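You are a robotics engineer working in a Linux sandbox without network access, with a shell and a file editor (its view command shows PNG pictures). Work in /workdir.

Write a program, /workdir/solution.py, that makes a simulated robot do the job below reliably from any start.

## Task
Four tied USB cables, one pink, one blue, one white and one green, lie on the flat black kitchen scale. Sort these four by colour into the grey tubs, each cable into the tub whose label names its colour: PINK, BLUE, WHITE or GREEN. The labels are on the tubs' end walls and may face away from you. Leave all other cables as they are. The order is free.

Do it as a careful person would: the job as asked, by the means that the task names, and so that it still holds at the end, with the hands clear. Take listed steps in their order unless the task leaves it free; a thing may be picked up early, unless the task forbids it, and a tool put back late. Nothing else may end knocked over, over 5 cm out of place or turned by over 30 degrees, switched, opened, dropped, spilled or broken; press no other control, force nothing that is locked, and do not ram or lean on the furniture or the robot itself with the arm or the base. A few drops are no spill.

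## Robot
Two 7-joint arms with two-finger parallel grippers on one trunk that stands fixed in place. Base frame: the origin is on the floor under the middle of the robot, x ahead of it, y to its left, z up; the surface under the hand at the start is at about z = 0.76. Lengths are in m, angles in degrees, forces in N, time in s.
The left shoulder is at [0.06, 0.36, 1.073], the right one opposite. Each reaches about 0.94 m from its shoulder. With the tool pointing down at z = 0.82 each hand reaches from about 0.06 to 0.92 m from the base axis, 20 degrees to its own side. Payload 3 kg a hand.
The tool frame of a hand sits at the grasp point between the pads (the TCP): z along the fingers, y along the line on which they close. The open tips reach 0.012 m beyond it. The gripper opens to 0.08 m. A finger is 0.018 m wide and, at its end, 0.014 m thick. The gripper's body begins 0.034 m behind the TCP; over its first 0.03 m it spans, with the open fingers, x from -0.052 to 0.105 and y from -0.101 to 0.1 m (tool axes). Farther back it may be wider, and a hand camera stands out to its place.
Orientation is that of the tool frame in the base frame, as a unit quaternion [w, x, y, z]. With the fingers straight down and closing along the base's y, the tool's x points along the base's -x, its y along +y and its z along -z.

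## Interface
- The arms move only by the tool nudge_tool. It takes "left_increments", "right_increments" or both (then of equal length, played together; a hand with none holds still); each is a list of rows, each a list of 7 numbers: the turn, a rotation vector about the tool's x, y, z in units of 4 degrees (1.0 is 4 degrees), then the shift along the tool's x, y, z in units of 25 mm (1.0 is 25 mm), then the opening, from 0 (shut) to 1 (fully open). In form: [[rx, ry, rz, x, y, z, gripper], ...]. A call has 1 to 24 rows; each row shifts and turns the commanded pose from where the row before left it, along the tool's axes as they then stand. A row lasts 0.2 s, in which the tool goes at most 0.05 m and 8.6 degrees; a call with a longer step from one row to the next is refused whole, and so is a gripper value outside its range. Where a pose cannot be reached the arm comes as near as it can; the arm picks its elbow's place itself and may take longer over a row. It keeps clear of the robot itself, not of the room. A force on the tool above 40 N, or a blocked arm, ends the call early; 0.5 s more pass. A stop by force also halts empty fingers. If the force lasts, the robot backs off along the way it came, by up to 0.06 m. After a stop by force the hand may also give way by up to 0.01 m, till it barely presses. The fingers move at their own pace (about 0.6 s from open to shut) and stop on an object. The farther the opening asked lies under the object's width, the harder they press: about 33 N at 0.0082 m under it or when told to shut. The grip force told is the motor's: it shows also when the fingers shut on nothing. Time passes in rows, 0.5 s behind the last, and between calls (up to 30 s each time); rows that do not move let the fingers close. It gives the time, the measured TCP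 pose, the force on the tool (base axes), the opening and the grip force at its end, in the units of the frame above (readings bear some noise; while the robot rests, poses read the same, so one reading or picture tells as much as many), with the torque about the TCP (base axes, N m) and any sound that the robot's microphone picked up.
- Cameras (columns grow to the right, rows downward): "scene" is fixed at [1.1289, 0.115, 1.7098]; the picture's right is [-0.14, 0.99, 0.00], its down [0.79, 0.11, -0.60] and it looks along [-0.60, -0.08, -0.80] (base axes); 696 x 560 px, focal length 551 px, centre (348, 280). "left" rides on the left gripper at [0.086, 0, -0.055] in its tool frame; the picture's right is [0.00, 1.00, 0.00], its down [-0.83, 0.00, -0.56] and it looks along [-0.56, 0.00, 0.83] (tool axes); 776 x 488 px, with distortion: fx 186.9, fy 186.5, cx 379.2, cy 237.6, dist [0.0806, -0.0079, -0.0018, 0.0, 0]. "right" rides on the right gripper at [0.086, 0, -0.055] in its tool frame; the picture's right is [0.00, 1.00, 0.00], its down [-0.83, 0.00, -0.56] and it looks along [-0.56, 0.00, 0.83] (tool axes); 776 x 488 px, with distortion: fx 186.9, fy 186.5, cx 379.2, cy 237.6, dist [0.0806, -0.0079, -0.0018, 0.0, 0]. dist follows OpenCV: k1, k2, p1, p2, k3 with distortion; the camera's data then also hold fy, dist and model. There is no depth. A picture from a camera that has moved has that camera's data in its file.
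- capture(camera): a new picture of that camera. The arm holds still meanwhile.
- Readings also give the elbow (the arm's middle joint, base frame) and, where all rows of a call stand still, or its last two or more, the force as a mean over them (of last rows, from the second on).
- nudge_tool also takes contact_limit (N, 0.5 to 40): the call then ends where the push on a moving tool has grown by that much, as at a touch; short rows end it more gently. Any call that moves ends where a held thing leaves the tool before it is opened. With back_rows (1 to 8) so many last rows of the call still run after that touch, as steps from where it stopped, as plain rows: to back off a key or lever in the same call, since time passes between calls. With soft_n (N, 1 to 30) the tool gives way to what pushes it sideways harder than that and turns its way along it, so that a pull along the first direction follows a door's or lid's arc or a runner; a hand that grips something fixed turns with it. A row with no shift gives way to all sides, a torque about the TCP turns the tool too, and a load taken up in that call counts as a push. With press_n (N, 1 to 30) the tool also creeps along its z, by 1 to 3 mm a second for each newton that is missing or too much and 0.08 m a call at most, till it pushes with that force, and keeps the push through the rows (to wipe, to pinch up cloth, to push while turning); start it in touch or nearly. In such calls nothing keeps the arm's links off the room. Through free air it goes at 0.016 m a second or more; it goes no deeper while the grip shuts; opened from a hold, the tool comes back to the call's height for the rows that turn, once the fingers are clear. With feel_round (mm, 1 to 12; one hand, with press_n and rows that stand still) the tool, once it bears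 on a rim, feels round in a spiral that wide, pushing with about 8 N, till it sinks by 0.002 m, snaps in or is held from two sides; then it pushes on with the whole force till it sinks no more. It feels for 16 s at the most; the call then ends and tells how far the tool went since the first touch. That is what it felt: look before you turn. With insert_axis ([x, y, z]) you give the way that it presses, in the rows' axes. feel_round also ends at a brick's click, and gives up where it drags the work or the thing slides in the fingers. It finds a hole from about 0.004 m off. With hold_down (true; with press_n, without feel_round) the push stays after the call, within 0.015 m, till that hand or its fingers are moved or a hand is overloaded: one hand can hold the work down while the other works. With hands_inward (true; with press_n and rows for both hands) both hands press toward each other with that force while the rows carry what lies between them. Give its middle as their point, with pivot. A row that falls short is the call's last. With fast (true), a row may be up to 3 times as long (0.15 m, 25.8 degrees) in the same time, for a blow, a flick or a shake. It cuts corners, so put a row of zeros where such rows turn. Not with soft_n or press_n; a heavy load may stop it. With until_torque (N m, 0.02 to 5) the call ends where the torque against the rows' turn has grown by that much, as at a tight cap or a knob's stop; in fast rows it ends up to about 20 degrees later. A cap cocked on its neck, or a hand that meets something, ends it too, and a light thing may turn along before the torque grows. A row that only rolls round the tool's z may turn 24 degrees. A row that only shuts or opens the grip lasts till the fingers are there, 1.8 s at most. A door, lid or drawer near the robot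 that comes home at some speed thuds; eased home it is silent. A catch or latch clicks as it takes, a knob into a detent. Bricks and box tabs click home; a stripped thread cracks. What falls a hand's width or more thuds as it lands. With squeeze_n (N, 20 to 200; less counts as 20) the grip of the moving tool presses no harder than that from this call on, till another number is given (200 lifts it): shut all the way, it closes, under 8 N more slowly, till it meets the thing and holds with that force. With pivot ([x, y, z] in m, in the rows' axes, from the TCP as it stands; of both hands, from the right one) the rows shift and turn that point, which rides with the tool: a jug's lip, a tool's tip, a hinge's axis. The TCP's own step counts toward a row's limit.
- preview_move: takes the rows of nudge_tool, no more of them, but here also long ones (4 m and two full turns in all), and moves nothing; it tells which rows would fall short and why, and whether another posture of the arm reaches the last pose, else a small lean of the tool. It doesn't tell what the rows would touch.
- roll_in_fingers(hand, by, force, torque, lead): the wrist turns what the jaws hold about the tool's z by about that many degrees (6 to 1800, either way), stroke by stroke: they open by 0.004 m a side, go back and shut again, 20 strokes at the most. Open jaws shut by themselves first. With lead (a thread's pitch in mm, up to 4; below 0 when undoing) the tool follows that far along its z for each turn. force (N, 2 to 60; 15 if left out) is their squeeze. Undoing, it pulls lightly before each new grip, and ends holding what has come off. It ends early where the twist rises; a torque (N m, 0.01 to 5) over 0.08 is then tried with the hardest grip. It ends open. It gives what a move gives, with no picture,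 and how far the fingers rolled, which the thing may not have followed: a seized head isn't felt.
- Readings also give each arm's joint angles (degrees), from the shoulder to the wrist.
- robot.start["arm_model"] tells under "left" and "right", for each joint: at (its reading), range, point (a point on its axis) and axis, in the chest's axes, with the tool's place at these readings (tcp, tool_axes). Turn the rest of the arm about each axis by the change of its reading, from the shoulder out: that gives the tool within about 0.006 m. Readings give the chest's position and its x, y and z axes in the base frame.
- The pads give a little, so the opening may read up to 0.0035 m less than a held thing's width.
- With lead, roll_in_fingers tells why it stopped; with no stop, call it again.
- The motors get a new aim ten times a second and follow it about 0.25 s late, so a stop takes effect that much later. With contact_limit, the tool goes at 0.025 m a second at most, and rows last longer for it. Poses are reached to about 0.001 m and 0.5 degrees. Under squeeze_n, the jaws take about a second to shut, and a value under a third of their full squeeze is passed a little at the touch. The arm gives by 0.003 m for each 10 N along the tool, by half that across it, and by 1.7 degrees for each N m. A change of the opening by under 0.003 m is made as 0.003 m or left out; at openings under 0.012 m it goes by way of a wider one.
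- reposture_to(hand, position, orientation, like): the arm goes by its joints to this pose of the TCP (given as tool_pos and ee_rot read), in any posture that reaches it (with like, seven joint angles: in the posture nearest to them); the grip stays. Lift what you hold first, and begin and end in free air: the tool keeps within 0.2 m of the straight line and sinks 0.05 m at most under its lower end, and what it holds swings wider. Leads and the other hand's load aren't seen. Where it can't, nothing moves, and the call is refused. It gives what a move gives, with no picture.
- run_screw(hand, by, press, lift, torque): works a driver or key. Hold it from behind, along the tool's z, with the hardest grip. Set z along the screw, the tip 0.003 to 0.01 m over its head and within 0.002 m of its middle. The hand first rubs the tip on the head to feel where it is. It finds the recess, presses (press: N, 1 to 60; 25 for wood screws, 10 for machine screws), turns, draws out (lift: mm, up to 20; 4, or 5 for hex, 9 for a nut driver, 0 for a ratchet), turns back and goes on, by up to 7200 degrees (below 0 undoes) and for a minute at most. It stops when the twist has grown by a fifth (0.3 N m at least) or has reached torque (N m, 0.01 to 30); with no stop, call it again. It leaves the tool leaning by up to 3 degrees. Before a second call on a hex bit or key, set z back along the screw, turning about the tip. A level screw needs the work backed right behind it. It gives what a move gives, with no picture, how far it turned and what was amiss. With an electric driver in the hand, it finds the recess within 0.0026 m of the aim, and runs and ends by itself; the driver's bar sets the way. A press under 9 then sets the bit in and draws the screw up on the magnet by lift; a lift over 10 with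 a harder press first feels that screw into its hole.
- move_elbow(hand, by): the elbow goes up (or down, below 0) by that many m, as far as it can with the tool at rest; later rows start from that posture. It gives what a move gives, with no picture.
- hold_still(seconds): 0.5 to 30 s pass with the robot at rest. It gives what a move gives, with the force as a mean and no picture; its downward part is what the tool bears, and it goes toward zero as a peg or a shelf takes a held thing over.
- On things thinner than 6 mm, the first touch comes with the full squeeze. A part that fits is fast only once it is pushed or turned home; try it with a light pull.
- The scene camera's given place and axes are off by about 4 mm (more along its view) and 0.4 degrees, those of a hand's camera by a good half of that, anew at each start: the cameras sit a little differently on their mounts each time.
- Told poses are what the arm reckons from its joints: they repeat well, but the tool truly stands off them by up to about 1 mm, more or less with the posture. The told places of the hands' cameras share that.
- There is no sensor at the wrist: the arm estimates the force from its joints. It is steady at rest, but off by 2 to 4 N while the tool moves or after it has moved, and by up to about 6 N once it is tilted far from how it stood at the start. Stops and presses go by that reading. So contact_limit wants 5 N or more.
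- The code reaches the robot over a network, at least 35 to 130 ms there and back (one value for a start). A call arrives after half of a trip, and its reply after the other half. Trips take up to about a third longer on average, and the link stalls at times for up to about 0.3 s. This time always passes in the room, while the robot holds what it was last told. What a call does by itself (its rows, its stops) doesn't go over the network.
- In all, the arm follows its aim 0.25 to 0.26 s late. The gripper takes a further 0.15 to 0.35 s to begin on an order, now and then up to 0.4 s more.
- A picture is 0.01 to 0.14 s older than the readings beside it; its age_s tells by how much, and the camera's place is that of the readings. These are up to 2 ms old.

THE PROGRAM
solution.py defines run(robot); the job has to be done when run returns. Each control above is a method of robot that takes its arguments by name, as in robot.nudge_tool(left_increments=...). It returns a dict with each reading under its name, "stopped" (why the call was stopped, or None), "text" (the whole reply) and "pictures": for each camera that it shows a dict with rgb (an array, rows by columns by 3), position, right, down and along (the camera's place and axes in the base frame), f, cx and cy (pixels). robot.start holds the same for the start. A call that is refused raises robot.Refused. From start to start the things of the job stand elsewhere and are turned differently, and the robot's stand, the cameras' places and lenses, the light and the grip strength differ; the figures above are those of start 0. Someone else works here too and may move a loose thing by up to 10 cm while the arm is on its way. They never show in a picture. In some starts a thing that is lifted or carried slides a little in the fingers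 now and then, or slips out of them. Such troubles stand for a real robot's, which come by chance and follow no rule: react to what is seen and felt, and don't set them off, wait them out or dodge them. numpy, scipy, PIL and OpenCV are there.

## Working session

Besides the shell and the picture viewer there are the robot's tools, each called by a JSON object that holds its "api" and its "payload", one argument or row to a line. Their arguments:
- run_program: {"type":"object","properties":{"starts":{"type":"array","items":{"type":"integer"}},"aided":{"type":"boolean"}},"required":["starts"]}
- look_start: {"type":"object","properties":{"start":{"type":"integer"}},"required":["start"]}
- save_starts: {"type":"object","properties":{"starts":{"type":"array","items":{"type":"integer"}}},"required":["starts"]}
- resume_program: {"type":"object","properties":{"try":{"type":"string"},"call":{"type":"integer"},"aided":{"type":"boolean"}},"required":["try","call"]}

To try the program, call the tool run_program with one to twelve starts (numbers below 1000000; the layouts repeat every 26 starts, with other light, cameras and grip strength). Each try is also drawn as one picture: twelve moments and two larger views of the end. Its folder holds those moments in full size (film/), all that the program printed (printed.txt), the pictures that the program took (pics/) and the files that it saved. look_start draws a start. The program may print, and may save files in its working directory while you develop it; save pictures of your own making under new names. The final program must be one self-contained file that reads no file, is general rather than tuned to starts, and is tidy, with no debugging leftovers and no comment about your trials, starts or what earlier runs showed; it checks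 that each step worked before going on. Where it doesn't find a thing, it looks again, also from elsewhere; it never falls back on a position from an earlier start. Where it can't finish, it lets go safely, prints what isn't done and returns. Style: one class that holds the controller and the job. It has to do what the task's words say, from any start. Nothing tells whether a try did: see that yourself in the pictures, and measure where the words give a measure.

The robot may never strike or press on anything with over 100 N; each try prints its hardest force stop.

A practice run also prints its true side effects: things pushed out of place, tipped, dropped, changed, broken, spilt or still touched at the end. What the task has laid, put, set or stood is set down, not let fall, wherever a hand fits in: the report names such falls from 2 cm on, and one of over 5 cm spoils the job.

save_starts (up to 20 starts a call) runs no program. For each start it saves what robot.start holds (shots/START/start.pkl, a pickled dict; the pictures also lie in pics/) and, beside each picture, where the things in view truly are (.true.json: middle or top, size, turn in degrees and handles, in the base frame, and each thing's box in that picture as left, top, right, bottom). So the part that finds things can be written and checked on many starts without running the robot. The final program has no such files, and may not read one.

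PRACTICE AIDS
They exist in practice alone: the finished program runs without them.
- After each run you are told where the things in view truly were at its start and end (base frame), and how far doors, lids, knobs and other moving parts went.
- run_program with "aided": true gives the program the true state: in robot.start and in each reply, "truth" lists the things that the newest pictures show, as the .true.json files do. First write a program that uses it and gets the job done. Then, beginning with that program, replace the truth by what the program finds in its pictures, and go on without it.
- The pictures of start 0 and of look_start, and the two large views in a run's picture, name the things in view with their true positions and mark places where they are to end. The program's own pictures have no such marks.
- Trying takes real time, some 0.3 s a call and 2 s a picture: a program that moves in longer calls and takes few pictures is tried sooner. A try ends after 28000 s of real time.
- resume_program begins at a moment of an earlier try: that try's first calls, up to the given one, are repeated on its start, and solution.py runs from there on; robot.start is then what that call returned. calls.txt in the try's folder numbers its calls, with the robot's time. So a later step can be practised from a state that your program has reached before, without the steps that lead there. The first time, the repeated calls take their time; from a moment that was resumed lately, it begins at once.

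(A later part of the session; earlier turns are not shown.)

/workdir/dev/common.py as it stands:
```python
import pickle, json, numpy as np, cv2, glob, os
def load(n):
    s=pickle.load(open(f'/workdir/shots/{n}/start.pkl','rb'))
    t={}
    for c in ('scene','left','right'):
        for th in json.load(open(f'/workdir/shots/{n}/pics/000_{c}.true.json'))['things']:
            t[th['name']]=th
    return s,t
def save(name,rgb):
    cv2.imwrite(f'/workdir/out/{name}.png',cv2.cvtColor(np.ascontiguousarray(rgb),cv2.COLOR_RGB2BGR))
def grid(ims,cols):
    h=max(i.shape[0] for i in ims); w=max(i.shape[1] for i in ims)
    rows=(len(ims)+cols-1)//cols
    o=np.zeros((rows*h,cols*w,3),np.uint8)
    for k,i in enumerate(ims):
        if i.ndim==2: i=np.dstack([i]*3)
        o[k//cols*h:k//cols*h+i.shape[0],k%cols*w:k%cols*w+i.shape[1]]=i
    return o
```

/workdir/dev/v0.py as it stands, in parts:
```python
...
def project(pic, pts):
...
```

{"api": "run_program", "payload": {
  "starts": [1,2,3,4,5,7,8,14],
  "aided": true
}}

```text
start 1: the program ran to its end; ended at 93 s after 77 calls; force stops 0; side effects: none; picture: runs/004_start1/film.png
truly, at the start (base frame, m): pink tied USB cable middle [0.545, 0.001, 0.786], turned -90.0 degrees; tub marked PINK middle [0.625, 0.365, 0.782], turned 14.0 degrees; blue tied USB cable middle [0.6, 0.0, 0.785], turned -90.0 degrees; tub marked BLUE middle [0.657, 0.181, 0.782], turned 8.0 degrees; white tied USB cable middle [0.656, 0.001, 0.785], turned -90.0 degrees; tub marked WHITE middle [0.65, -0.18, 0.782], turned -90.0 degrees; green tied USB cable middle [0.715, -0.011, 0.785], turned -82.0 degrees; tub marked GREEN middle [0.689, -0.352, 0.782], turned 115.0 degrees; kitchen scale middle [0.63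, 0.0, 0.769], turned -90.0 degrees; copper wool tip cleaner middle [0.82, 0.193, 0.776], turned -90.0 degrees; kitchen scale tare button middle [0.544, -0.055, 0.779], slid to -0.0 (shut 0.0, open 0.002); green wide USB plug middle [0.791, 0.045, 0.763], turned 114.0 degrees; holder jaw middle [0.854, 0.268, 0.776], slid to -0.0 (shut 0.0, open 0.03); circuit board holder middle [0.855, 0.267, 0.769], turned -112.0 degrees; rosin dish middle [0.861, 0.323, 0.763], turned -90.0 degrees; green small USB plug middle [0.787, -0.034, 0.764], turned -122.0 degrees
truly, at the end (base frame, m): pink tied USB cable middle [0.623, 0.365, 0.771], turned -77.0 degrees; tub marked PINK middle [0.625, 0.365, 0.782], turned 14.0 degrees; blue tied USB cable middle [0.654, 0.181, 0.771], turned -82.0 degrees; tub marked BLUE middle [0.657, 0.181, 0.782], turned 8.0 degrees; white tied USB cable middle [0.649, -0.177, 0.771], turned 176.0 degrees; tub marked WHITE middle [0.65, -0.18, 0.782], turned -90.0 degrees; green tied USB cable middle [0.69, -0.35, 0.771], turned -152.0 degrees; tub marked GREEN middle [0.689, -0.352, 0.782], turned 115.0 degrees; kitchen scale tare button middle [0.544, -0.055, 0.779], slid to -0.0 (shut 0.0, open 0.002); copper wool tip cleaner middle [0.82, 0.193, 0.776], turned -90.0 degrees; holder jaw middle [0.854, 0.268, 0.776], slid to -0.0 (shut 0.0, open 0.03); circuit board holder middle [0.855, 0.267, 0.769], turned -112.0 degrees; kitchen scale middle [0.63, 0.0, 0.769], turned -90.0 degrees; rosin dish middle [0.861, 0.323, 0.763], turned -90.0 degrees; glass dipping dish middle [0.85, -0.135, 0.77], turned -90.0 degrees; soldering iron cord middle [0.895, -0.269, 0.768]
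truly, parts that move: kitchen scale tare button slides from 0 (shut) to 2 (open) mm: -0 at the start, -0 to -0 on the way, -0 at the end; holder jaw slides from 0 (shut) to 30 (open) mm: -0 at the start, -0 to -0 on the way, -0 at the end; soldering station switch turns from -12 (shut) to 12 (open) degrees: -12 at the start, -12 to -12 on the way, -12 at the end

start 2: the program ran to its end; ended at 100 s after 77 calls; force stops 0; side effects: none; picture: runs/004_start2/film.png
truly, at the start (base frame, m): pink tied USB cable middle [0.545, 0.001, 0.786], turned -90.0 degrees; tub marked PINK middle [0.678, 0.369, 0.782], turned 55.0 degrees; blue tied USB cable middle [0.6, 0.0, 0.785], turned -90.0 degrees; tub marked BLUE middle [0.65, 0.18, 0.782], turned -90.0 degrees; white tied USB cable middle [0.656, 0.001, 0.785], turned -90.0 degrees; tub marked WHITE middle [0.65, -0.18, 0.782], turned -90.0 degrees; green tied USB cable middle [0.711, 0.0, 0.785], turned -90.0 degrees; tub marked GREEN middle [0.636, -0.342, 0.782], turned -104.0 degrees; kitchen scale tare button middle [0.544, -0.055, 0.779], slid to -0.0 (shut 0.0, open 0.002); kitchen scale middle [0.63, 0.0, 0.769], turned -90.0 degrees
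truly, at the end (base frame, m): pink tied USB cable middle [0.677, 0.367, 0.771], turned -35.0 degrees; tub marked PINK middle [0.678, 0.369, 0.782], turned 55.0 degrees; blue tied USB cable middle [0.651, 0.183, 0.771], turned 180.0 degrees; tub marked BLUE middle [0.65, 0.18, 0.782], turned -90.0 degrees; white tied USB cable middle [0.652, -0.178, 0.771], turned 178.0 degrees; tub marked WHITE middle [0.65, -0.18, 0.782], turned -90.0 degrees; green tied USB cable middle [0.574, -0.398, 0.771], turned -10.0 degrees; tub marked GREEN middle [0.574, -0.397, 0.782], turned -102.0 degrees; kitchen scale tare button middle [0.544, -0.055, 0.779], slid to -0.0 (shut 0.0, open 0.002); copper wool tip cleaner middle [0.82, 0.193, 0.776], turned -90.0 degrees; holder jaw middle [0.854, 0.267, 0.776], slid to -0.0 (shut 0.0, open 0.03); circuit board holder middle [0.855, 0.267, 0.769], turned -112.0 degrees; kitchen scale middle [0.63, 0.0, 0.769], turned -90.0 degrees; rosin dish middle [0.862, 0.323, 0.763], turned -90.0 degrees; glass dipping dish middle [0.85, -0.135, 0.77], turned -90.0 degrees; soldering iron cord middle [0.895, -0.269, 0.768]
truly, parts that move: kitchen scale tare button slides from 0 (shut) to 2 (open) mm: -0 at the start, -0 to -0 on the way, -0 at the end; holder jaw slides from 0 (shut) to 30 (open) mm: -0 at the start, -0 to -0 on the way, -0 at the end
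!! slid blue 0.0183 0.0183 [ 0.0004 -0.0033  0.0082] 0
!! moved tub marked GREEN [0.636, -0.342, 0.782] -104.0 [0.59, -0.383, 0.782] -102.0 ('label', 'green') 59.1
!! moved tub marked GREEN [0.59, -0.383, 0.782] -102.0 [0.574, -0.397, 0.782] -102.0 ('label', 'white') 60.6

start 3: the program ran to its end; ended at 92 s after 75 calls; force stops 0; side effects: none; picture: runs/004_start3/film.png
truly, at the start (base frame, m): pink tied USB cable middle [0.545, -0.049, 0.786], turned -90.0 degrees; tub marked PINK middle [0.642, 0.305, 0.782], turned -72.0 degrees; blue tied USB cable middle [0.6, -0.05, 0.785], turned -90.0 degrees; tub marked BLUE middle [0.654, 0.152, 0.782], turned 97.0 degrees; white tied USB cable middle [0.656, -0.049, 0.785], turned -90.0 degrees; tub marked WHITE middle [0.682, -0.24, 0.782], turned -80.0 degrees; green tied USB cable middle [0.711, -0.05, 0.785], turned -90.0 degrees; tub marked GREEN middle [0.65, -0.38, 0.782], turned -90.0 degrees; copper wool tip cleaner middle [0.82, 0.143, 0.776], turned -90.0 degrees; kitchen scale tare button middle [0.544, -0.105, 0.779], slid to -0.0 (shut 0.0, open 0.002); holder jaw middle [0.854, 0.217, 0.776], slid to -0.0 (shut 0.0, open 0.03); circuit board holder middle [0.855, 0.217, 0.769], turned -112.0 degrees; rosin dish middle [0.861, 0.273, 0.763], turned -90.0 degrees; kitchen scale middle [0.63, -0.05, 0.769], turned -90.0 degrees; lamp shade middle [1.025, 0.238, 0.984], turned to -0.0 degrees (shut -25.0, open 35.0); green wide USB plug middle [0.791, -0.005, 0.763], turned 114.0 degrees
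truly, at the end (base frame, m): pink tied USB cable middle [0.642, 0.307, 0.771], turned -163.0 degrees; tub marked PINK middle [0.642, 0.305, 0.782], turned -72.0 degrees; blue tied USB cable middle [0.653, 0.153, 0.771], turned -173.0 degrees; tub marked BLUE middle [0.654, 0.152, 0.782], turned 97.0 degrees; white tied USB cable middle [0.682, -0.239, 0.771], turned -174.0 degrees; tub marked WHITE middle [0.682, -0.24, 0.782], turned -80.0 degrees; green tied USB cable middle [0.65, -0.379, 0.771], turned -177.0 degrees; tub marked GREEN middle [0.65, -0.38, 0.782], turned -90.0 degrees; kitchen scale tare button middle [0.544, -0.105, 0.779], slid to -0.0 (shut 0.0, open 0.002); kitchen scale middle [0.63, -0.05, 0.769], turned -90.0 degrees; copper wool tip cleaner middle [0.82, 0.143, 0.776], turned -90.0 degrees; holder jaw middle [0.854, 0.217, 0.776], slid to -0.0 (shut 0.0, open 0.03); circuit board holder middle [0.855, 0.217, 0.769], turned -112.0 degrees; rosin dish middle [0.861, 0.273, 0.763], turned -90.0 degrees; glass dipping dish middle [0.85, -0.185, 0.77], turned -90.0 degrees; green small USB plug middle [0.787, -0.084, 0.764], turned -122.0 degrees
truly, parts that move: kitchen scale tare button slides from 0 (shut) to 2 (open) mm: -0 at the start, -0 to -0 on the way, -0 at the end; holder jaw slides from 0 (shut) to 30 (open) mm: -0 at the start, -0 to -0 on the way, -0 at the end; lamp shade turns from -25 (shut) to 35 (open) degrees: -0 at the start, -0 to -0 on the way, -0 at the end
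!! slid pink 0.0186 0.0186 [ 0.0018 -0.0027  0.0072] 1

start 4: the program ran to its end; ended at 97 s after 77 calls; force stops 0; side effects: none; picture: runs/004_start4/film.png
truly, at the start (base frame, m): pink tied USB cable middle [0.54, 0.068, 0.785], turned -91.0 degrees; tub marked PINK middle [0.661, 0.427, 0.782], turned 69.0 degrees; blue tied USB cable middle [0.6, 0.05, 0.785], turned -90.0 degrees; tub marked BLUE middle [0.621, 0.221, 0.782], turned -96.0 degrees; white tied USB cable middle [0.656, 0.051, 0.785], turned -90.0 degrees; tub marked WHITE middle [0.65, -0.13, 0.782], turned -90.0 degrees; green tied USB cable middle [0.711, 0.051, 0.785], turned -90.0 degrees; tub marked GREEN middle [0.642, -0.284, 0.782], turned 163.0 degrees; kitchen scale tare button middle [0.544, -0.005, 0.779], slid to -0.0 (shut 0.0, open 0.002); kitchen scale middle [0.63, 0.05, 0.769], turned -90.0 degrees
truly, at the end (base frame, m): pink tied USB cable middle [0.66, 0.425, 0.771], turned -21.0 degrees; tub marked PINK middle [0.661, 0.427, 0.782], turned 69.0 degrees; blue tied USB cable middle [0.62, 0.218, 0.771], turned -6.0 degrees; tub marked BLUE middle [0.621, 0.221, 0.782], turned -95.0 degrees; white tied USB cable middle [0.65, -0.129, 0.771], turned 176.0 degrees; tub marked WHITE middle [0.65, -0.13, 0.782], turned -90.0 degrees; green tied USB cable middle [0.641, -0.282, 0.771], turned -105.0 degrees; tub marked GREEN middle [0.642, -0.284, 0.782], turned 163.0 degrees; kitchen scale middle [0.63, 0.05, 0.769], turned -90.0 degrees; copper wool tip cleaner middle [0.82, 0.243, 0.776], turned -90.0 degrees; kitchen scale tare button middle [0.544, -0.005, 0.779], slid to -0.0 (shut 0.0, open 0.002); holder jaw middle [0.854,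 0.318, 0.776], slid to -0.0 (shut 0.0, open 0.03); circuit board holder middle [0.855, 0.317, 0.769], turned -112.0 degrees; green wide USB plug middle [0.791, 0.095, 0.763], turned 114.0 degrees; rosin dish middle [0.861, 0.373, 0.763], turned -90.0 degrees; soldering iron cord middle [0.895, -0.219, 0.768]
truly, parts that move: kitchen scale tare button slides from 0 (shut) to 2 (open) mm: -0 at the start, -0 to -0 on the way, -0 at the end; holder jaw slides from 0 (shut) to 30 (open) mm: -0 at the start, -0 to -0 on the way, -0 at the end
!! slid blue 0.0182 0.0179 [ 0.0009 -0.0034  0.0136] 0

start 5: the program ran to its end; ended at 85 s after 75 calls; force stops 0; side effects: none; picture: runs/004_start5/film.png
truly, at the start (base frame, m): pink tied USB cable middle [0.543, 0.028, 0.785], turned 96.0 degrees; tub marked PINK middle [0.628, 0.324, 0.782], turned -100.0 degrees; blue tied USB cable middle [0.6, 0.0, 0.785], turned -90.0 degrees; tub marked BLUE middle [0.635, 0.167, 0.782], turned -83.0 degrees; white tied USB cable middle [0.656, 0.001, 0.785], turned -90.0 degrees; tub marked WHITE middle [0.639, -0.18, 0.782], turned -85.0 degrees; green tied USB cable middle [0.711, 0.0, 0.785], turned -90.0 degrees; tub marked GREEN middle [0.688, -0.343, 0.782], turned -18.0 degrees; kitchen scale tare button middle [0.544, -0.055, 0.779], slid to -0.0 (shut 0.0, open 0.002); glass dipping dish middle [0.85, -0.135, 0.77], turned -90.0 degrees; kitchen scale middle [0.63, 0.0, 0.769], turned -90.0 degrees; copper wool tip cleaner middle [0.82, 0.193, 0.776], turned -90.0 degrees; soldering iron cord middle [0.895, -0.269, 0.768]; green small USB plug middle [0.787, -0.034, 0.764], turned -122.0 degrees; holder jaw middle [0.854, 0.267,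 0.776], slid to -0.0 (shut 0.0, open 0.03); loose orange rubber ring middle [0.857, -0.076, 0.761]
truly, at the end (base frame, m): pink tied USB cable middle [0.63, 0.326, 0.771], turned 169.0 degrees; tub marked PINK middle [0.628, 0.324, 0.782], turned -100.0 degrees; blue tied USB cable middle [0.635, 0.169, 0.771], turned -173.0 degrees; tub marked BLUE middle [0.635, 0.167, 0.782], turned -83.0 degrees; white tied USB cable middle [0.639, -0.178, 0.771], turned -179.0 degrees; tub marked WHITE middle [0.639, -0.18, 0.782], turned -85.0 degrees; green tied USB cable middle [0.687, -0.342, 0.771], turned -106.0 degrees; tub marked GREEN middle [0.688, -0.343, 0.782], turned -18.0 degrees; kitchen scale tare button middle [0.544, -0.055, 0.779], slid to -0.0 (shut 0.0, open 0.002); copper wool tip cleaner middle [0.82, 0.193, 0.776], turned -90.0 degrees; holder jaw middle [0.854, 0.267, 0.776], slid to -0.0 (shut 0.0, open 0.03); circuit board holder middle [0.855, 0.267, 0.769], turned -112.0 degrees; kitchen scale middle [0.63, 0.0, 0.769], turned -90.0 degrees; rosin dish middle [0.862, 0.323, 0.763], turned -90.0 degrees; glass dipping dish middle [0.85, -0.135, 0.77], turned -90.0 degrees; soldering iron cord middle [0.895, -0.269, 0.768]
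truly, parts that move: kitchen scale tare button slides from 0 (shut) to 2 (open) mm: -0 at the start, -0 to -0 on the way, -0 at the end; holder jaw slides from 0 (shut) to 30 (open) mm: -0 at the start, -0 to -0 on the way, -0 at the end; soldering station switch turns from -12 (shut) to 12 (open) degrees: -12 at the start, -12 to -12 on the way, -12 at the end
!! slid pink 0.0186 0.0182 [-0.0011  0.0027  0.0104] 0
!! slid green 0.019 0.019 [-0.0005  0.0015  0.0109] 0

start 7: the program ran to its end; ended at 83 s after 75 calls; force stops 0; side effects: none; picture: runs/004_start7/film.png
truly, at the start (base frame, m): pink tied USB cable middle [0.595, 0.001, 0.786], turned -90.0 degrees; tub marked PINK middle [0.67, 0.4, 0.782], turned -111.0 degrees; blue tied USB cable middle [0.65, 0.0, 0.785], turned -90.0 degrees; tub marked BLUE middle [0.73, 0.185, 0.782], turned 169.0 degrees; white tied USB cable middle [0.706, 0.001, 0.785], turned -90.0 degrees; tub marked WHITE middle [0.7, -0.18, 0.782], turned -90.0 degrees; green tied USB cable middle [0.761, 0.0, 0.785], turned -90.0 degrees; tub marked GREEN middle [0.68, -0.353, 0.782], turned -50.0 degrees; kitchen scale tare button middle [0.594, -0.055, 0.779], slid to -0.0 (shut 0.0, open 0.002); copper wool tip cleaner middle [0.87, 0.193, 0.776], turned -90.0 degrees; kitchen scale middle [0.68, 0.0, 0.769], turned -90.0 degrees
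truly, at the end (base frame, m): pink tied USB cable middle [0.67, 0.398, 0.771], turned -20.0 degrees; tub marked PINK middle [0.67, 0.4, 0.782], turned -111.0 degrees; blue tied USB cable middle [0.728, 0.185, 0.771], turned -101.0 degrees; tub marked BLUE middle [0.73, 0.185, 0.782], turned 169.0 degrees; white tied USB cable middle [0.699, -0.179, 0.771], turned 177.0 degrees; tub marked WHITE middle [0.7, -0.18, 0.782], turned -90.0 degrees; green tied USB cable middle [0.68, -0.351, 0.771], turned -137.0 degrees; tub marked GREEN middle [0.68, -0.353, 0.782], turned -50.0 degrees; kitchen scale tare button middle [0.594, -0.055, 0.779], slid to -0.0 (shut 0.0, open 0.002); kitchen scale middle [0.68, 0.0, 0.769], turned -90.0 degrees; copper wool tip cleaner middle [0.87, 0.193, 0.776], turned -90.0 degrees; holder jaw middle [0.904, 0.267, 0.776], slid to -0.0 (shut 0.0, open 0.03); circuit board holder middle [0.905, 0.267, 0.769], turned -112.0 degrees
truly, parts that move: kitchen scale tare button slides from 0 (shut) to 2 (open) mm: -0 at the start, -0 to -0 on the way, -0 at the end; holder jaw slides from 0 (shut) to 30 (open) mm: -0 at the start, -0 to -0 on the way, -0 at the end
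!! right [0.761 0.05  0.89 ] 90 err [-3.8 -1.5  1.3] 0.61 None [26.3, 72.6, 13.4, 29.0, -12.7, 78.7, -57.5] 0.04 t 49.0 | 0]]

start 8: the program ran to its end; ended at 99 s after 79 calls; force stops 0; side effects: none; picture: runs/004_start8/film.png
truly, at the start (base frame, m): pink tied USB cable middle [0.545, 0.001, 0.786], turned -90.0 degrees; tub marked PINK middle [0.644, 0.308, 0.782], turned 46.0 degrees; blue tied USB cable middle [0.6, 0.0, 0.785], turned -90.0 degrees; tub marked BLUE middle [0.66, 0.152, 0.782], turned -91.0 degrees; white tied USB cable middle [0.656, 0.001, 0.785], turned -90.0 degrees; tub marked WHITE middle [0.65, -0.18, 0.782], turned -90.0 degrees; green tied USB cable middle [0.711, 0.0, 0.785], turned -90.0 degrees; tub marked GREEN middle [0.658, -0.347, 0.782], turned 117.0 degrees; kitchen scale tare button middle [0.544, -0.055, 0.779], slid to -0.0 (shut 0.0, open 0.002); kitchen scale middle [0.63, 0.0, 0.769], turned -90.0 degrees; green small USB plug middle [0.787, -0.034, 0.764], turned -122.0 degrees; copper wool tip cleaner middle [0.82, 0.193, 0.776], turned -90.0 degrees; glass dipping dish middle [0.85, -0.135, 0.77], turned -90.0 degrees; holder jaw middle [0.854, 0.267, 0.776], slid to -0.0 (shut 0.0, open 0.03); circuit board holder middle [0.855, 0.267, 0.769], turned -112.0 degrees; green wide USB plug middle [0.791, 0.045, 0.763], turned 114.0 degrees
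truly, at the end (base frame, m): pink tied USB cable middle [0.628, 0.389, 0.771], turned -44.0 degrees; tub marked PINK middle [0.631, 0.389, 0.782], turned 47.0 degrees; blue tied USB cable middle [0.659, 0.149, 0.771], turned -1.0 degrees; tub marked BLUE middle [0.66, 0.152, 0.782], turned -91.0 degrees; white tied USB cable middle [0.65, -0.178, 0.771], turned 176.0 degrees; tub marked WHITE middle [0.65, -0.18, 0.782], turned -90.0 degrees; green tied USB cable middle [0.657, -0.345, 0.771], turned -151.0 degrees; tub marked GREEN middle [0.658, -0.347, 0.782], turned 117.0 degrees; kitchen scale tare button middle [0.544, -0.055, 0.779], slid to -0.0 (shut 0.0, open 0.002); copper wool tip cleaner middle [0.82, 0.193, 0.776], turned -90.0 degrees; holder jaw middle [0.854, 0.267, 0.776], slid to -0.0 (shut 0.0, open 0.03); circuit board holder middle [0.855, 0.267, 0.769], turned -112.0 degrees; kitchen scale middle [0.63, 0.0, 0.769], turned -90.0 degrees; rosin dish middle [0.862, 0.323, 0.763], turned -90.0 degrees; glass dipping dish middle [0.85, -0.135, 0.77], turned -90.0 degrees; soldering iron cord middle [0.895, -0.269, 0.768]
truly, parts that move: kitchen scale tare button slides from 0 (shut) to 2 (open) mm: -0 at the start, -0 to -0 on the way, -0 at the end; holder jaw slides from 0 (shut) to 30 (open) mm: -0 at the start, -0 to -0 on the way, -0 at the end
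!! moved tub marked PINK [0.644, 0.308, 0.782] 46.0 [0.631, 0.389, 0.782] 47.0 ('label', 'pink') 6.2
!! left [ 0.545 -0.049  0.89 ] -90 err [ 2.5 10.7 -2.8] 4.22 None [38.4, 27.3, 0.8, 109.1, -0.3, 43.8, -46.5] 0.04 t 15.5 | 0.0, 1.0]]
!! slid pink 0.0192 0.0185 [ 0.0019 -0.0027  0.0076] 1
!! slid blue 0.0185 0.0182 [ 0.0015 -0.0024  0.0119] 0
!! slid green 0.0192 0.019 [0.     0.0016 0.0136] 1
!! right [0.656 0.051 0.89 ] 90 err [ 1.4 -1.1  3. ] 0.41 None [33.7, 42.4, 0.9, 82.3, -0.5, 55.4, -55.0] 0.04 t 82.1 | 0, -0.0002, 1.0]]

start 14: the program ran to its end; ended at 84 s after 75 calls; force stops 0; side effects: none; picture: runs/004_start14/film.png
truly, at the start (base frame, m): pink tied USB cable middle [0.595, -0.049, 0.786], turned -90.0 degrees; tub marked PINK middle [0.735, 0.262, 0.782], turned -172.0 degrees; blue tied USB cable middle [0.65, -0.05, 0.785], turned -90.0 degrees; tub marked BLUE middle [0.683, 0.107, 0.782], turned 84.0 degrees; white tied USB cable middle [0.703, -0.025, 0.785], turned 91.0 degrees; tub marked WHITE middle [0.74, -0.233, 0.782], turned -85.0 degrees; green tied USB cable middle [0.761, -0.05, 0.785], turned -90.0 degrees; tub marked GREEN middle [0.739, -0.419, 0.782], turned -141.0 degrees; kitchen scale tare button middle [0.594, -0.105, 0.779], slid to -0.0 (shut 0.0, open 0.002); copper wool tip cleaner middle [0.87, 0.143, 0.776], turned -90.0 degrees; kitchen scale middle [0.68, -0.05, 0.769], turned -90.0 degrees; holder jaw middle [0.904, 0.217, 0.776], slid to -0.0 (shut 0.0, open 0.03); circuit board holder middle [0.905, 0.217, 0.769], turned -112.0 degrees
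truly, at the end (base frame, m): pink tied USB cable middle [0.732, 0.263, 0.771], turned -83.0 degrees; tub marked PINK middle [0.735, 0.262, 0.782], turned -172.0 degrees; blue tied USB cable middle [0.683, 0.105, 0.771], turned -6.0 degrees; tub marked BLUE middle [0.683, 0.107, 0.782], turned 84.0 degrees; white tied USB cable middle [0.74, -0.235, 0.771], turned 1.0 degrees; tub marked WHITE middle [0.74, -0.233, 0.782], turned -85.0 degrees; green tied USB cable middle [0.738, -0.42, 0.771], turned -49.0 degrees; tub marked GREEN middle [0.739, -0.419, 0.782], turned -141.0 degrees; kitchen scale tare button middle [0.594, -0.105, 0.779], slid to -0.0 (shut 0.0, open 0.002); kitchen scale middle [0.68, -0.05, 0.769], turned -90.0 degrees; copper wool tip cleaner middle [0.87, 0.143, 0.776], turned -90.0 degrees; holder jaw middle [0.904, 0.217, 0.776], slid to -0.0 (shut 0.0, open 0.03); green small USB plug middle [0.837, -0.084, 0.764], turned -122.0 degrees; circuit board holder middle [0.905, 0.217, 0.769], turned -112.0 degrees
truly, parts that move: kitchen scale tare button slides from 0 (shut) to 2 (open) mm: -0 at the start, -0 to -0 on the way, -0 at the end; holder jaw slides from 0 (shut) to 30 (open) mm: -0 at the start, -0 to -0 on the way, -0 at the end; soldering station switch turns from -12 (shut) to 12 (open) degrees: -12 at the start, -12 to -12 on the way, -12 at the end
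!! slid pink 0.0192 0.0184 [ 0.0021 -0.0027  0.007 ] 1
!! slid green 0.0192 0.0188 [-0.0003  0.0012  0.0147] 0
```

```bash
cd /workdir/dev; cat >> common.py <<'E'
def logs(pattern):
    for f in sorted(glob.glob(f'/workdir/runs/{pattern}/log.pkl')):
        for e in pickle.load(open(f,'rb')):
            e['pic']['rgb']=cv2.imdecode(e['pic']['rgb'],1); e['run']=f.split('/')[-2]
            yield e
def unit(a): return np.array([np.cos(np.radians(a)), np.sin(np.radians(a)), 0])
E
python3 -c "
from common import *; from v0 import *
ims={}
for e in logs('004*'):
    if e['tag'][0]!='label': continue
    t=e['truth']['tub marked '+e['tag'][1].upper()]
    n=unit(t['yaw']-90); r=unit(t['yaw'])
    U,Z=np.meshgrid(np.arange(-.056,.056,.0005),np.arange(.81,.755,-.0005))
    P=np.array([*t['centre'][:2],0])+n*.075+U[...,None]*r+Z[...,None]*[0,0,1]
    u,v=project(e['pic'],P); ims.setdefault(e['tag'][1],[]).append(cv2.remap(e['pic']['rgb'],u,v,cv2.INTER_LINEAR))
save('z',grid([ims[c][i] for i in range(8) for c in ims],4))
"
```

```text
(no output)
```

View /workdir/out/z.png

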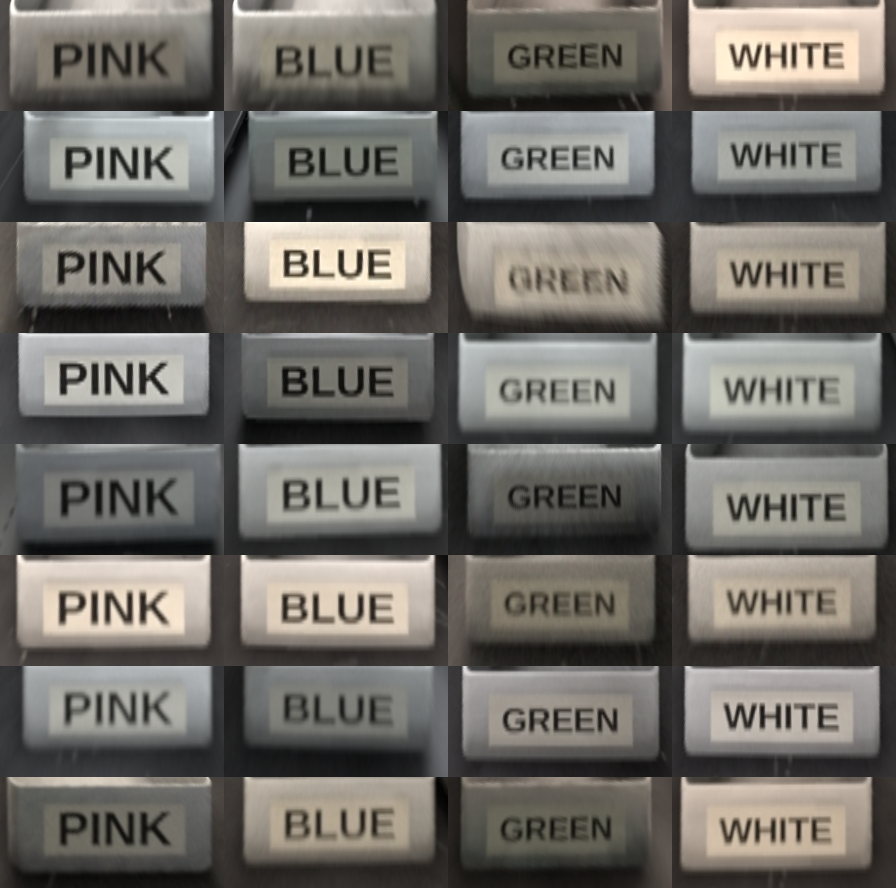

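```bash
cd /workdir/dev; cat > vis.py <<'E'
import itertools
from types import SimpleNamespace as Thing

import cv2
import numpy as np
from scipy.optimize import linear_sum_assignment
from scipy.spatial.transform import Rotation

COLOURS = ('pink', 'blue', 'white', 'green')
HANDS = ('left', 'right')
UP = np.array([0.0, 0.0, 1.0])

BENCH = 0.76
TUB_LENGTH, TUB_WIDTH, TUB_HEIGHT = 0.149, 0.104, 0.045
RIM = BENCH + TUB_HEIGHT
CABLE_LENGTH, CABLE_WIDTH, CABLE_HEIGHT = 0.118, 0.038, 0.013
TEXT_WIDTH = 0.057


def heading(degrees):
    a = np.radians(degrees)
    return np.array([np.cos(a), np.sin(a), 0.0])


def bearing(vector):
    return np.degrees(np.arctan2(vector[1], vector[0]))


def wrap(degrees, period=360):
    return (degrees + period / 2) % period - period / 2


def apart(a, b):
    return float(np.hypot(a[0] - b[0], a[1] - b[1]))


def at_height(point, z):
    return np.array([point[0], point[1], z])


def prepare(picture, reading, camera, holding=False):
    """A picture with what is needed to tell where the hand blocks its view."""
    view = dict(picture, camera=camera, holding=holding)
    view['rgb'] = np.float32(picture['rgb'])
    if camera in HANDS:
        view['tcp'], view['axes'] = tool_pose(reading, camera)
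        view['opening'] = reading[camera + '_opening']
    return view


def tool_pose(reading, hand):
    w, x, y, z = reading[hand + '_ee_rot']
    return np.array(reading[hand + '_tool_pos'], float), Rotation.from_quat([x, y, z, w]).as_matrix()


def project(view, points):
    """Pixel columns and rows of points, and whether the camera can see them."""
    rays = points - view['position']
    depth = rays @ view['along']
    x, y = (rays @ view[axis] / np.maximum(depth, 1e-3) for axis in ('right', 'down'))
    k1, k2, p1, p2, k3 = view.get('dist', np.zeros(5))
    r2 = np.minimum(x * x + y * y, 6.0)
    gain = 1 + r2 * (k1 + r2 * (k2 + r2 * k3))
    u = view['f'] * (x * gain + 2 * p1 * x * y + p2 * (r2 + 2 * x * x)) + view['cx'] - 0.5
    v = view.get('fy', view['f']) * (y * gain + p1 * (r2 + 2 * y * y) + 2 * p2 * x * y) + view['cy'] - 0.5
    height, width = view['rgb'].shape[:2]
    seen = (depth > 0.01) & (u > 1) & (u < width - 2) & (v > 1) & (v < height - 2)
    if 'tcp' in view:
        seen &= ~behind_hand(view, rays)
    return np.float32(u), np.float32(v), seen


def behind_hand(view, rays):
    """Which rays of a hand camera end on the gripper or on the cable that it holds."""
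    eye = (view['position'] - view['tcp']) @ view['axes']
    dx, dy, dz = np.moveaxis(rays @ view['axes'], -1, 0)
    reach = (0.011 - eye[0]) / np.minimum(dx, -1e-6)
    side, depth = np.abs(eye[1] + reach * dy) - view['opening'] / 2, eye[2] + reach * dz
    hidden = (depth < -0.028) | ((depth < 0.016) & (side > -0.006) & (side < 0.022 + 0.5 * (0.016 - depth)))
    if view['holding']:
        reach = (0.004 - eye[2]) / np.maximum(dz, 1e-6)
        hidden |= (np.abs(eye[0] + reach * dx) < 0.066) & (np.abs(eye[1] + reach * dy) < 0.026)
    return hidden


def sample(view, points):
    u, v, seen = project(view, points)
    return cv2.remap(view['rgb'], u, v, cv2.INTER_LINEAR), seen


def plane(centre, half, step):
    """A level grid of points: rows along x, columns along y."""
    nx, ny = (int(round(h / step)) for h in half)
    x, y = np.mgrid[-nx:nx + 1, -ny:ny + 1] * step
    return np.dstack([x, y, np.zeros_like(x)]) + centre


def blur(image, sigma):
    return cv2.GaussianBlur(image, (0, 0), sigma)


def log_grey(rgb):
    return np.log(rgb.mean(-1) + 12)


def erode(mask, radius):
    return cv2.erode(np.uint8(mask), np.ones((2 * radius + 1,) * 2, np.uint8)) > 0


def peaks(score, radius, floor, count):
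    """Row and column of the highest local maxima."""
    size = 2 * radius + 1
    rows, cols = np.nonzero((score >= cv2.dilate(score, np.ones((size, size), np.uint8))) & (score > floor))
    best = np.argsort(-score[rows, cols])[:count]
    return list(zip(rows[best], cols[best]))


def wall_evidence(view, grid, step):
    """A function of a direction: where the view shows a tub wall that faces that way."""
    rim_rgb, rim_seen = sample(view, grid)
    foot_rgb, foot_seen = sample(view, grid - TUB_HEIGHT * UP)
    rim, foot = blur(log_grey(rim_rgb), 1.2), blur(log_grey(foot_rgb), 1.2)
    rim_seen, foot_seen = erode(rim_seen, 3), erode(foot_seen, 3)
    rim_y, rim_x, foot_y, foot_x = (np.gradient(image, axis=axis) for image in (rim, foot) for axis in (1, 0))
    sharp = blur(log_grey(rim_rgb), 0.7)
    eye_x, eye_y = np.float32(np.moveaxis(view['position'][:2] - grid[..., :2], -1, 0))

    def evidence(nx, ny):
        beside = [cv2.warpAffine(sharp, np.float32([[1, 0, s * ny], [0, 1, s * nx]]), sharp.shape[::-1],
                                 borderMode=cv2.BORDER_REPLICATE) for s in (-2.5, 2.5)]
        ridge = np.clip((sharp - np.maximum(*beside)) / 0.08, 0, 1)
        drop = np.clip(-(nx * rim_x + ny * rim_y) / 0.12, -1, 1)
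        foot_drop = np.clip(-(nx * foot_x + ny * foot_y) / 0.08, -1, 1) * foot_seen
        near = 0.5 * (np.maximum(np.abs(drop), ridge) + foot_drop)
        far = np.maximum(drop, ridge - 0.3)
        return np.where(nx * eye_x + ny * eye_y > 0, near, far) * rim_seen

    return evidence, rim_seen


def match_tubs(views, centre, half, step, yaws, count):
    """The best matches of a tub's outline with their middles within half of centre."""
    margin = int(0.1 / step)
    grid = plane(at_height(centre, RIM), np.add(half, margin * step), step)
    layers = [wall_evidence(view, grid, step) for view in views]
    seen = sum(np.float32(layer[1]) for layer in layers)
    rows, cols = seen.shape[0] - 2 * margin, seen.shape[1] - 2 * margin
    scores = []
    for yaw in yaws:
        walls = []
        for turn in (0, 90, 180, 270):
            normal, along = heading(yaw + turn), heading(yaw + turn + 90)
            out, span = (TUB_WIDTH, TUB_LENGTH) if turn % 180 else (TUB_LENGTH, TUB_WIDTH)
            evidence = sum(layer[0](float(normal[0]), float(normal[1])) for layer in layers)
            total = weight = 0
            for t in np.linspace(0.011 - span / 2, span / 2 - 0.011, 16):
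                i, j = np.rint((normal * out / 2 + along * t)[:2] / step).astype(int) + margin
                total = total + evidence[i:i + rows, j:j + cols]
                weight = weight + seen[i:i + rows, j:j + cols]
            walls.append((total + 0.3) / (weight + 2))
        scores.append(0.75 * np.mean(walls, 0) + 0.25 * np.min(walls, 0))
    best, turn = np.max(scores, 0), np.argmax(scores, 0)
    return [Thing(place=grid[i + margin, j + margin], yaw=yaws[turn[i, j]], score=float(best[i, j]))
            for i, j in peaks(best, int(0.04 / step), -1, count)]


def refine_tub(views, tub):
    return match_tubs(views, tub.place, (0.009, 0.009), 0.001, tub.yaw + np.arange(-5, 5.1), 1)[0]


def find_tubs(views, centre, half, count):
    return match_tubs(views, centre, half, 0.003, np.arange(0, 180, 5.0), count)
E
cat > t_tub.py <<'E'
from common import *; from vis import *; import time,sys
for n in range(26):
    s,t=load(n); V={c:prepare(s['pictures'][c],s,c) for c in ('scene','left','right')}
    T=[t['tub marked '+c.upper()] for c in COLOURS]
    line=f'{n:2d} '
    for cams in (('scene','left','right'),('scene',),('left','right')):
        t0=time.time(); F=find_tubs([V[c] for c in cams],(0.65,0),(0.25,0.6),8); dt=time.time()-t0
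        good=[f for f in F if any(apart(f.place,x['centre'])<.02 and abs(wrap(f.yaw-x['yaw']-90,180))<8 for x in T)]
        bad=[f for f in F if not any(f is g for g in good)]
        err=max(min(apart(f.place,x['centre']) for x in T) for f in good)
        line+=f'| {len(good)} min {min(f.score for f in good):.2f} bad {max(f.score for f in bad):.2f} err {err*1000:4.1f} {dt:.1f}s'
    print(line)
E
python3 t_tub.py
```

```text
 0 | 4 min 0.71 bad 0.48 err  5.4 1.4s| 4 min 0.81 bad 0.61 err  9.9 0.6s| 4 min 0.72 bad 0.46 err  5.0 1.0s
 1 | 4 min 0.79 bad 0.38 err  5.0 2.3s| 4 min 0.82 bad 0.57 err  9.5 0.6s| 4 min 0.76 bad 0.42 err  2.8 1.0s
 2 | 4 min 0.65 bad 0.48 err  3.6 1.0s| 4 min 0.72 bad 0.69 err 11.7 0.4s| 4 min 0.75 bad 0.47 err  3.6 1.0s
 3 | 4 min 0.70 bad 0.42 err  5.8 1.5s| 4 min 0.85 bad 0.63 err  6.4 0.5s| 4 min 0.66 bad 0.46 err  6.1 0.8s
 4 | 4 min 0.46 bad 0.39 err  7.0 1.0s| 4 min 0.74 bad 0.53 err 14.0 0.4s| 4 min 0.55 bad 0.45 err  8.0 0.8s
 5 | 4 min 0.70 bad 0.45 err 10.4 1.2s| 4 min 0.83 bad 0.76 err 11.0 0.6s| 4 min 0.77 bad 0.40 err  3.2 0.9s
 6 | 4 min 0.67 bad 0.43 err  3.0 1.0s| 4 min 0.71 bad 0.59 err  8.2 0.6s| 4 min 0.77 bad 0.51 err  4.5 0.9s
 7 | 4 min 0.68 bad 0.56 err  5.1 1.5s| 4 min 0.79 bad 0.70 err  4.5 0.6s| 4 min 0.63 bad 0.50 err  9.1 0.9s
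 8 | 4 min 0.68 bad 0.43 err  5.7 1.1s| 4 min 0.68 bad 0.65 err  9.1 0.5s| 4 min 0.63 bad 0.44 err  4.1 0.9s
 9 | 4 min 0.67 bad 0.45 err  4.0 1.3s| 4 min 0.68 bad 0.63 err 10.0 0.5s| 4 min 0.72 bad 0.50 err  3.2 0.8s
10 | 4 min 0.60 bad 0.41 err 10.2 1.2s| 4 min 0.75 bad 0.45 err 16.1 0.5s| 4 min 0.57 bad 0.46 err  4.5 0.8s
11 | 4 min 0.70 bad 0.40 err  7.2 1.2s| 4 min 0.62 bad 0.66 err 12.4 0.5s| 4 min 0.71 bad 0.47 err  4.2 0.8s
12 | 4 min 0.73 bad 0.44 err  5.4 1.6s| 4 min 0.72 bad 0.49 err  8.1 0.7s| 4 min 0.76 bad 0.49 err  6.4 0.8s
13 | 4 min 0.70 bad 0.45 err  6.4 1.5s| 4 min 0.74 bad 0.57 err 10.6 0.7s| 4 min 0.74 bad 0.48 err  5.7 1.0s
14 | 4 min 0.76 bad 0.47 err  4.5 1.3s| 4 min 0.75 bad 0.58 err  8.6 0.6s| 4 min 0.77 bad 0.46 err  4.1 0.9s
15 | 4 min 0.57 bad 0.40 err  9.2 1.3s| 4 min 0.80 bad 0.59 err 16.1 0.5s| 5 min 0.82 bad 0.43 err  4.5 0.8s
16 | 4 min 0.66 bad 0.47 err  7.3 1.1s| 4 min 0.73 bad 0.59 err 14.9 0.6s| 4 min 0.66 bad 0.52 err  4.2 0.9s
17 | 4 min 0.55 bad 0.40 err 16.1 1.3s| 4 min 0.75 bad 0.51 err 10.0 0.8s| 4 min 0.62 bad 0.46 err 16.0 1.0s
18 | 4 min 0.54 bad 0.42 err  6.4 1.4s| 3 min 0.76 bad 0.68 err 16.3 0.7s| 4 min 0.74 bad 0.44 err  3.2 0.9s
19 | 4 min 0.77 bad 0.43 err  2.2 1.3s| 4 min 0.62 bad 0.62 err  2.2 0.5s| 4 min 0.71 bad 0.46 err  2.2 0.8s
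20 | 4 min 0.73 bad 0.45 err  1.4 1.1s| 4 min 0.66 bad 0.47 err  4.5 0.5s| 4 min 0.75 bad 0.49 err  4.2 0.9s
21 | 4 min 0.52 bad 0.49 err  4.5 1.1s| 4 min 0.66 bad 0.55 err 14.0 0.5s| 4 min 0.74 bad 0.49 err  5.1 0.8s
22 | 3 min 0.64 bad 0.61 err 12.4 1.4s| 3 min 0.75 bad 0.74 err 15.0 0.5s| 4 min 0.62 bad 0.44 err  9.5 0.9s
23 | 4 min 0.78 bad 0.43 err  3.2 1.2s| 4 min 0.80 bad 0.63 err  4.5 0.5s| 4 min 0.73 bad 0.50 err  5.1 0.9s
24 | 4 min 0.67 bad 0.45 err  6.1 1.1s| 4 min 0.77 bad 0.62 err  9.5 0.5s| 4 min 0.74 bad 0.48 err  6.3 0.9s
25 | 4 min 0.72 bad 0.40 err  3.2 1.4s| 4 min 0.65 bad 0.53 err  4.0 0.5s| 4 min 0.75 bad 0.44 err  5.4 1.2s
```

```bash
cd /workdir/dev; cat > t_tub2.py <<'E'
from common import *; from vis import *; import time,sys
def draw(V,F,centre,half,step=.0015):
    g=plane(at_height(centre,RIM),half,step); im,seen=sample(V,g); im=np.uint8(im*(0.4+0.6*seen[...,None])).copy()
    for f in F:
        a,b=heading(f.yaw),heading(f.yaw+90)
        P=np.array([f.place+i*a*TUB_LENGTH/2+j*b*TUB_WIDTH/2 for i,j in((1,1),(1,-1),(-1,-1),(-1,1))])
        q=np.int32(np.rint((P-g[0,0])[:,[1,0]]/step*16)); cv2.polylines(im,[q],True,(255,0,0),1,cv2.LINE_AA,4)
        cv2.putText(im,f'{f.score:.2f}',tuple(map(int,q.mean(0)/16-[18,0])),0,.5,(0,0,255),1)
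    return im
if __name__=='__main__':
  ims=[]
  for n in (4,10,17,22):
    s,t=load(n); V={c:prepare(s['pictures'][c],s,c) for c in ('scene','left','right')}
    F=find_tubs([V['left'],V['right']],(0.65,0),(0.25,0.6),6)
    for c in ('left','right'): ims.append(draw(V[c],F,(.68,0),(.25,.6)))
  save('z',grid(ims,2))
E
python3 t_tub2.py
```

```text
(no output)
```

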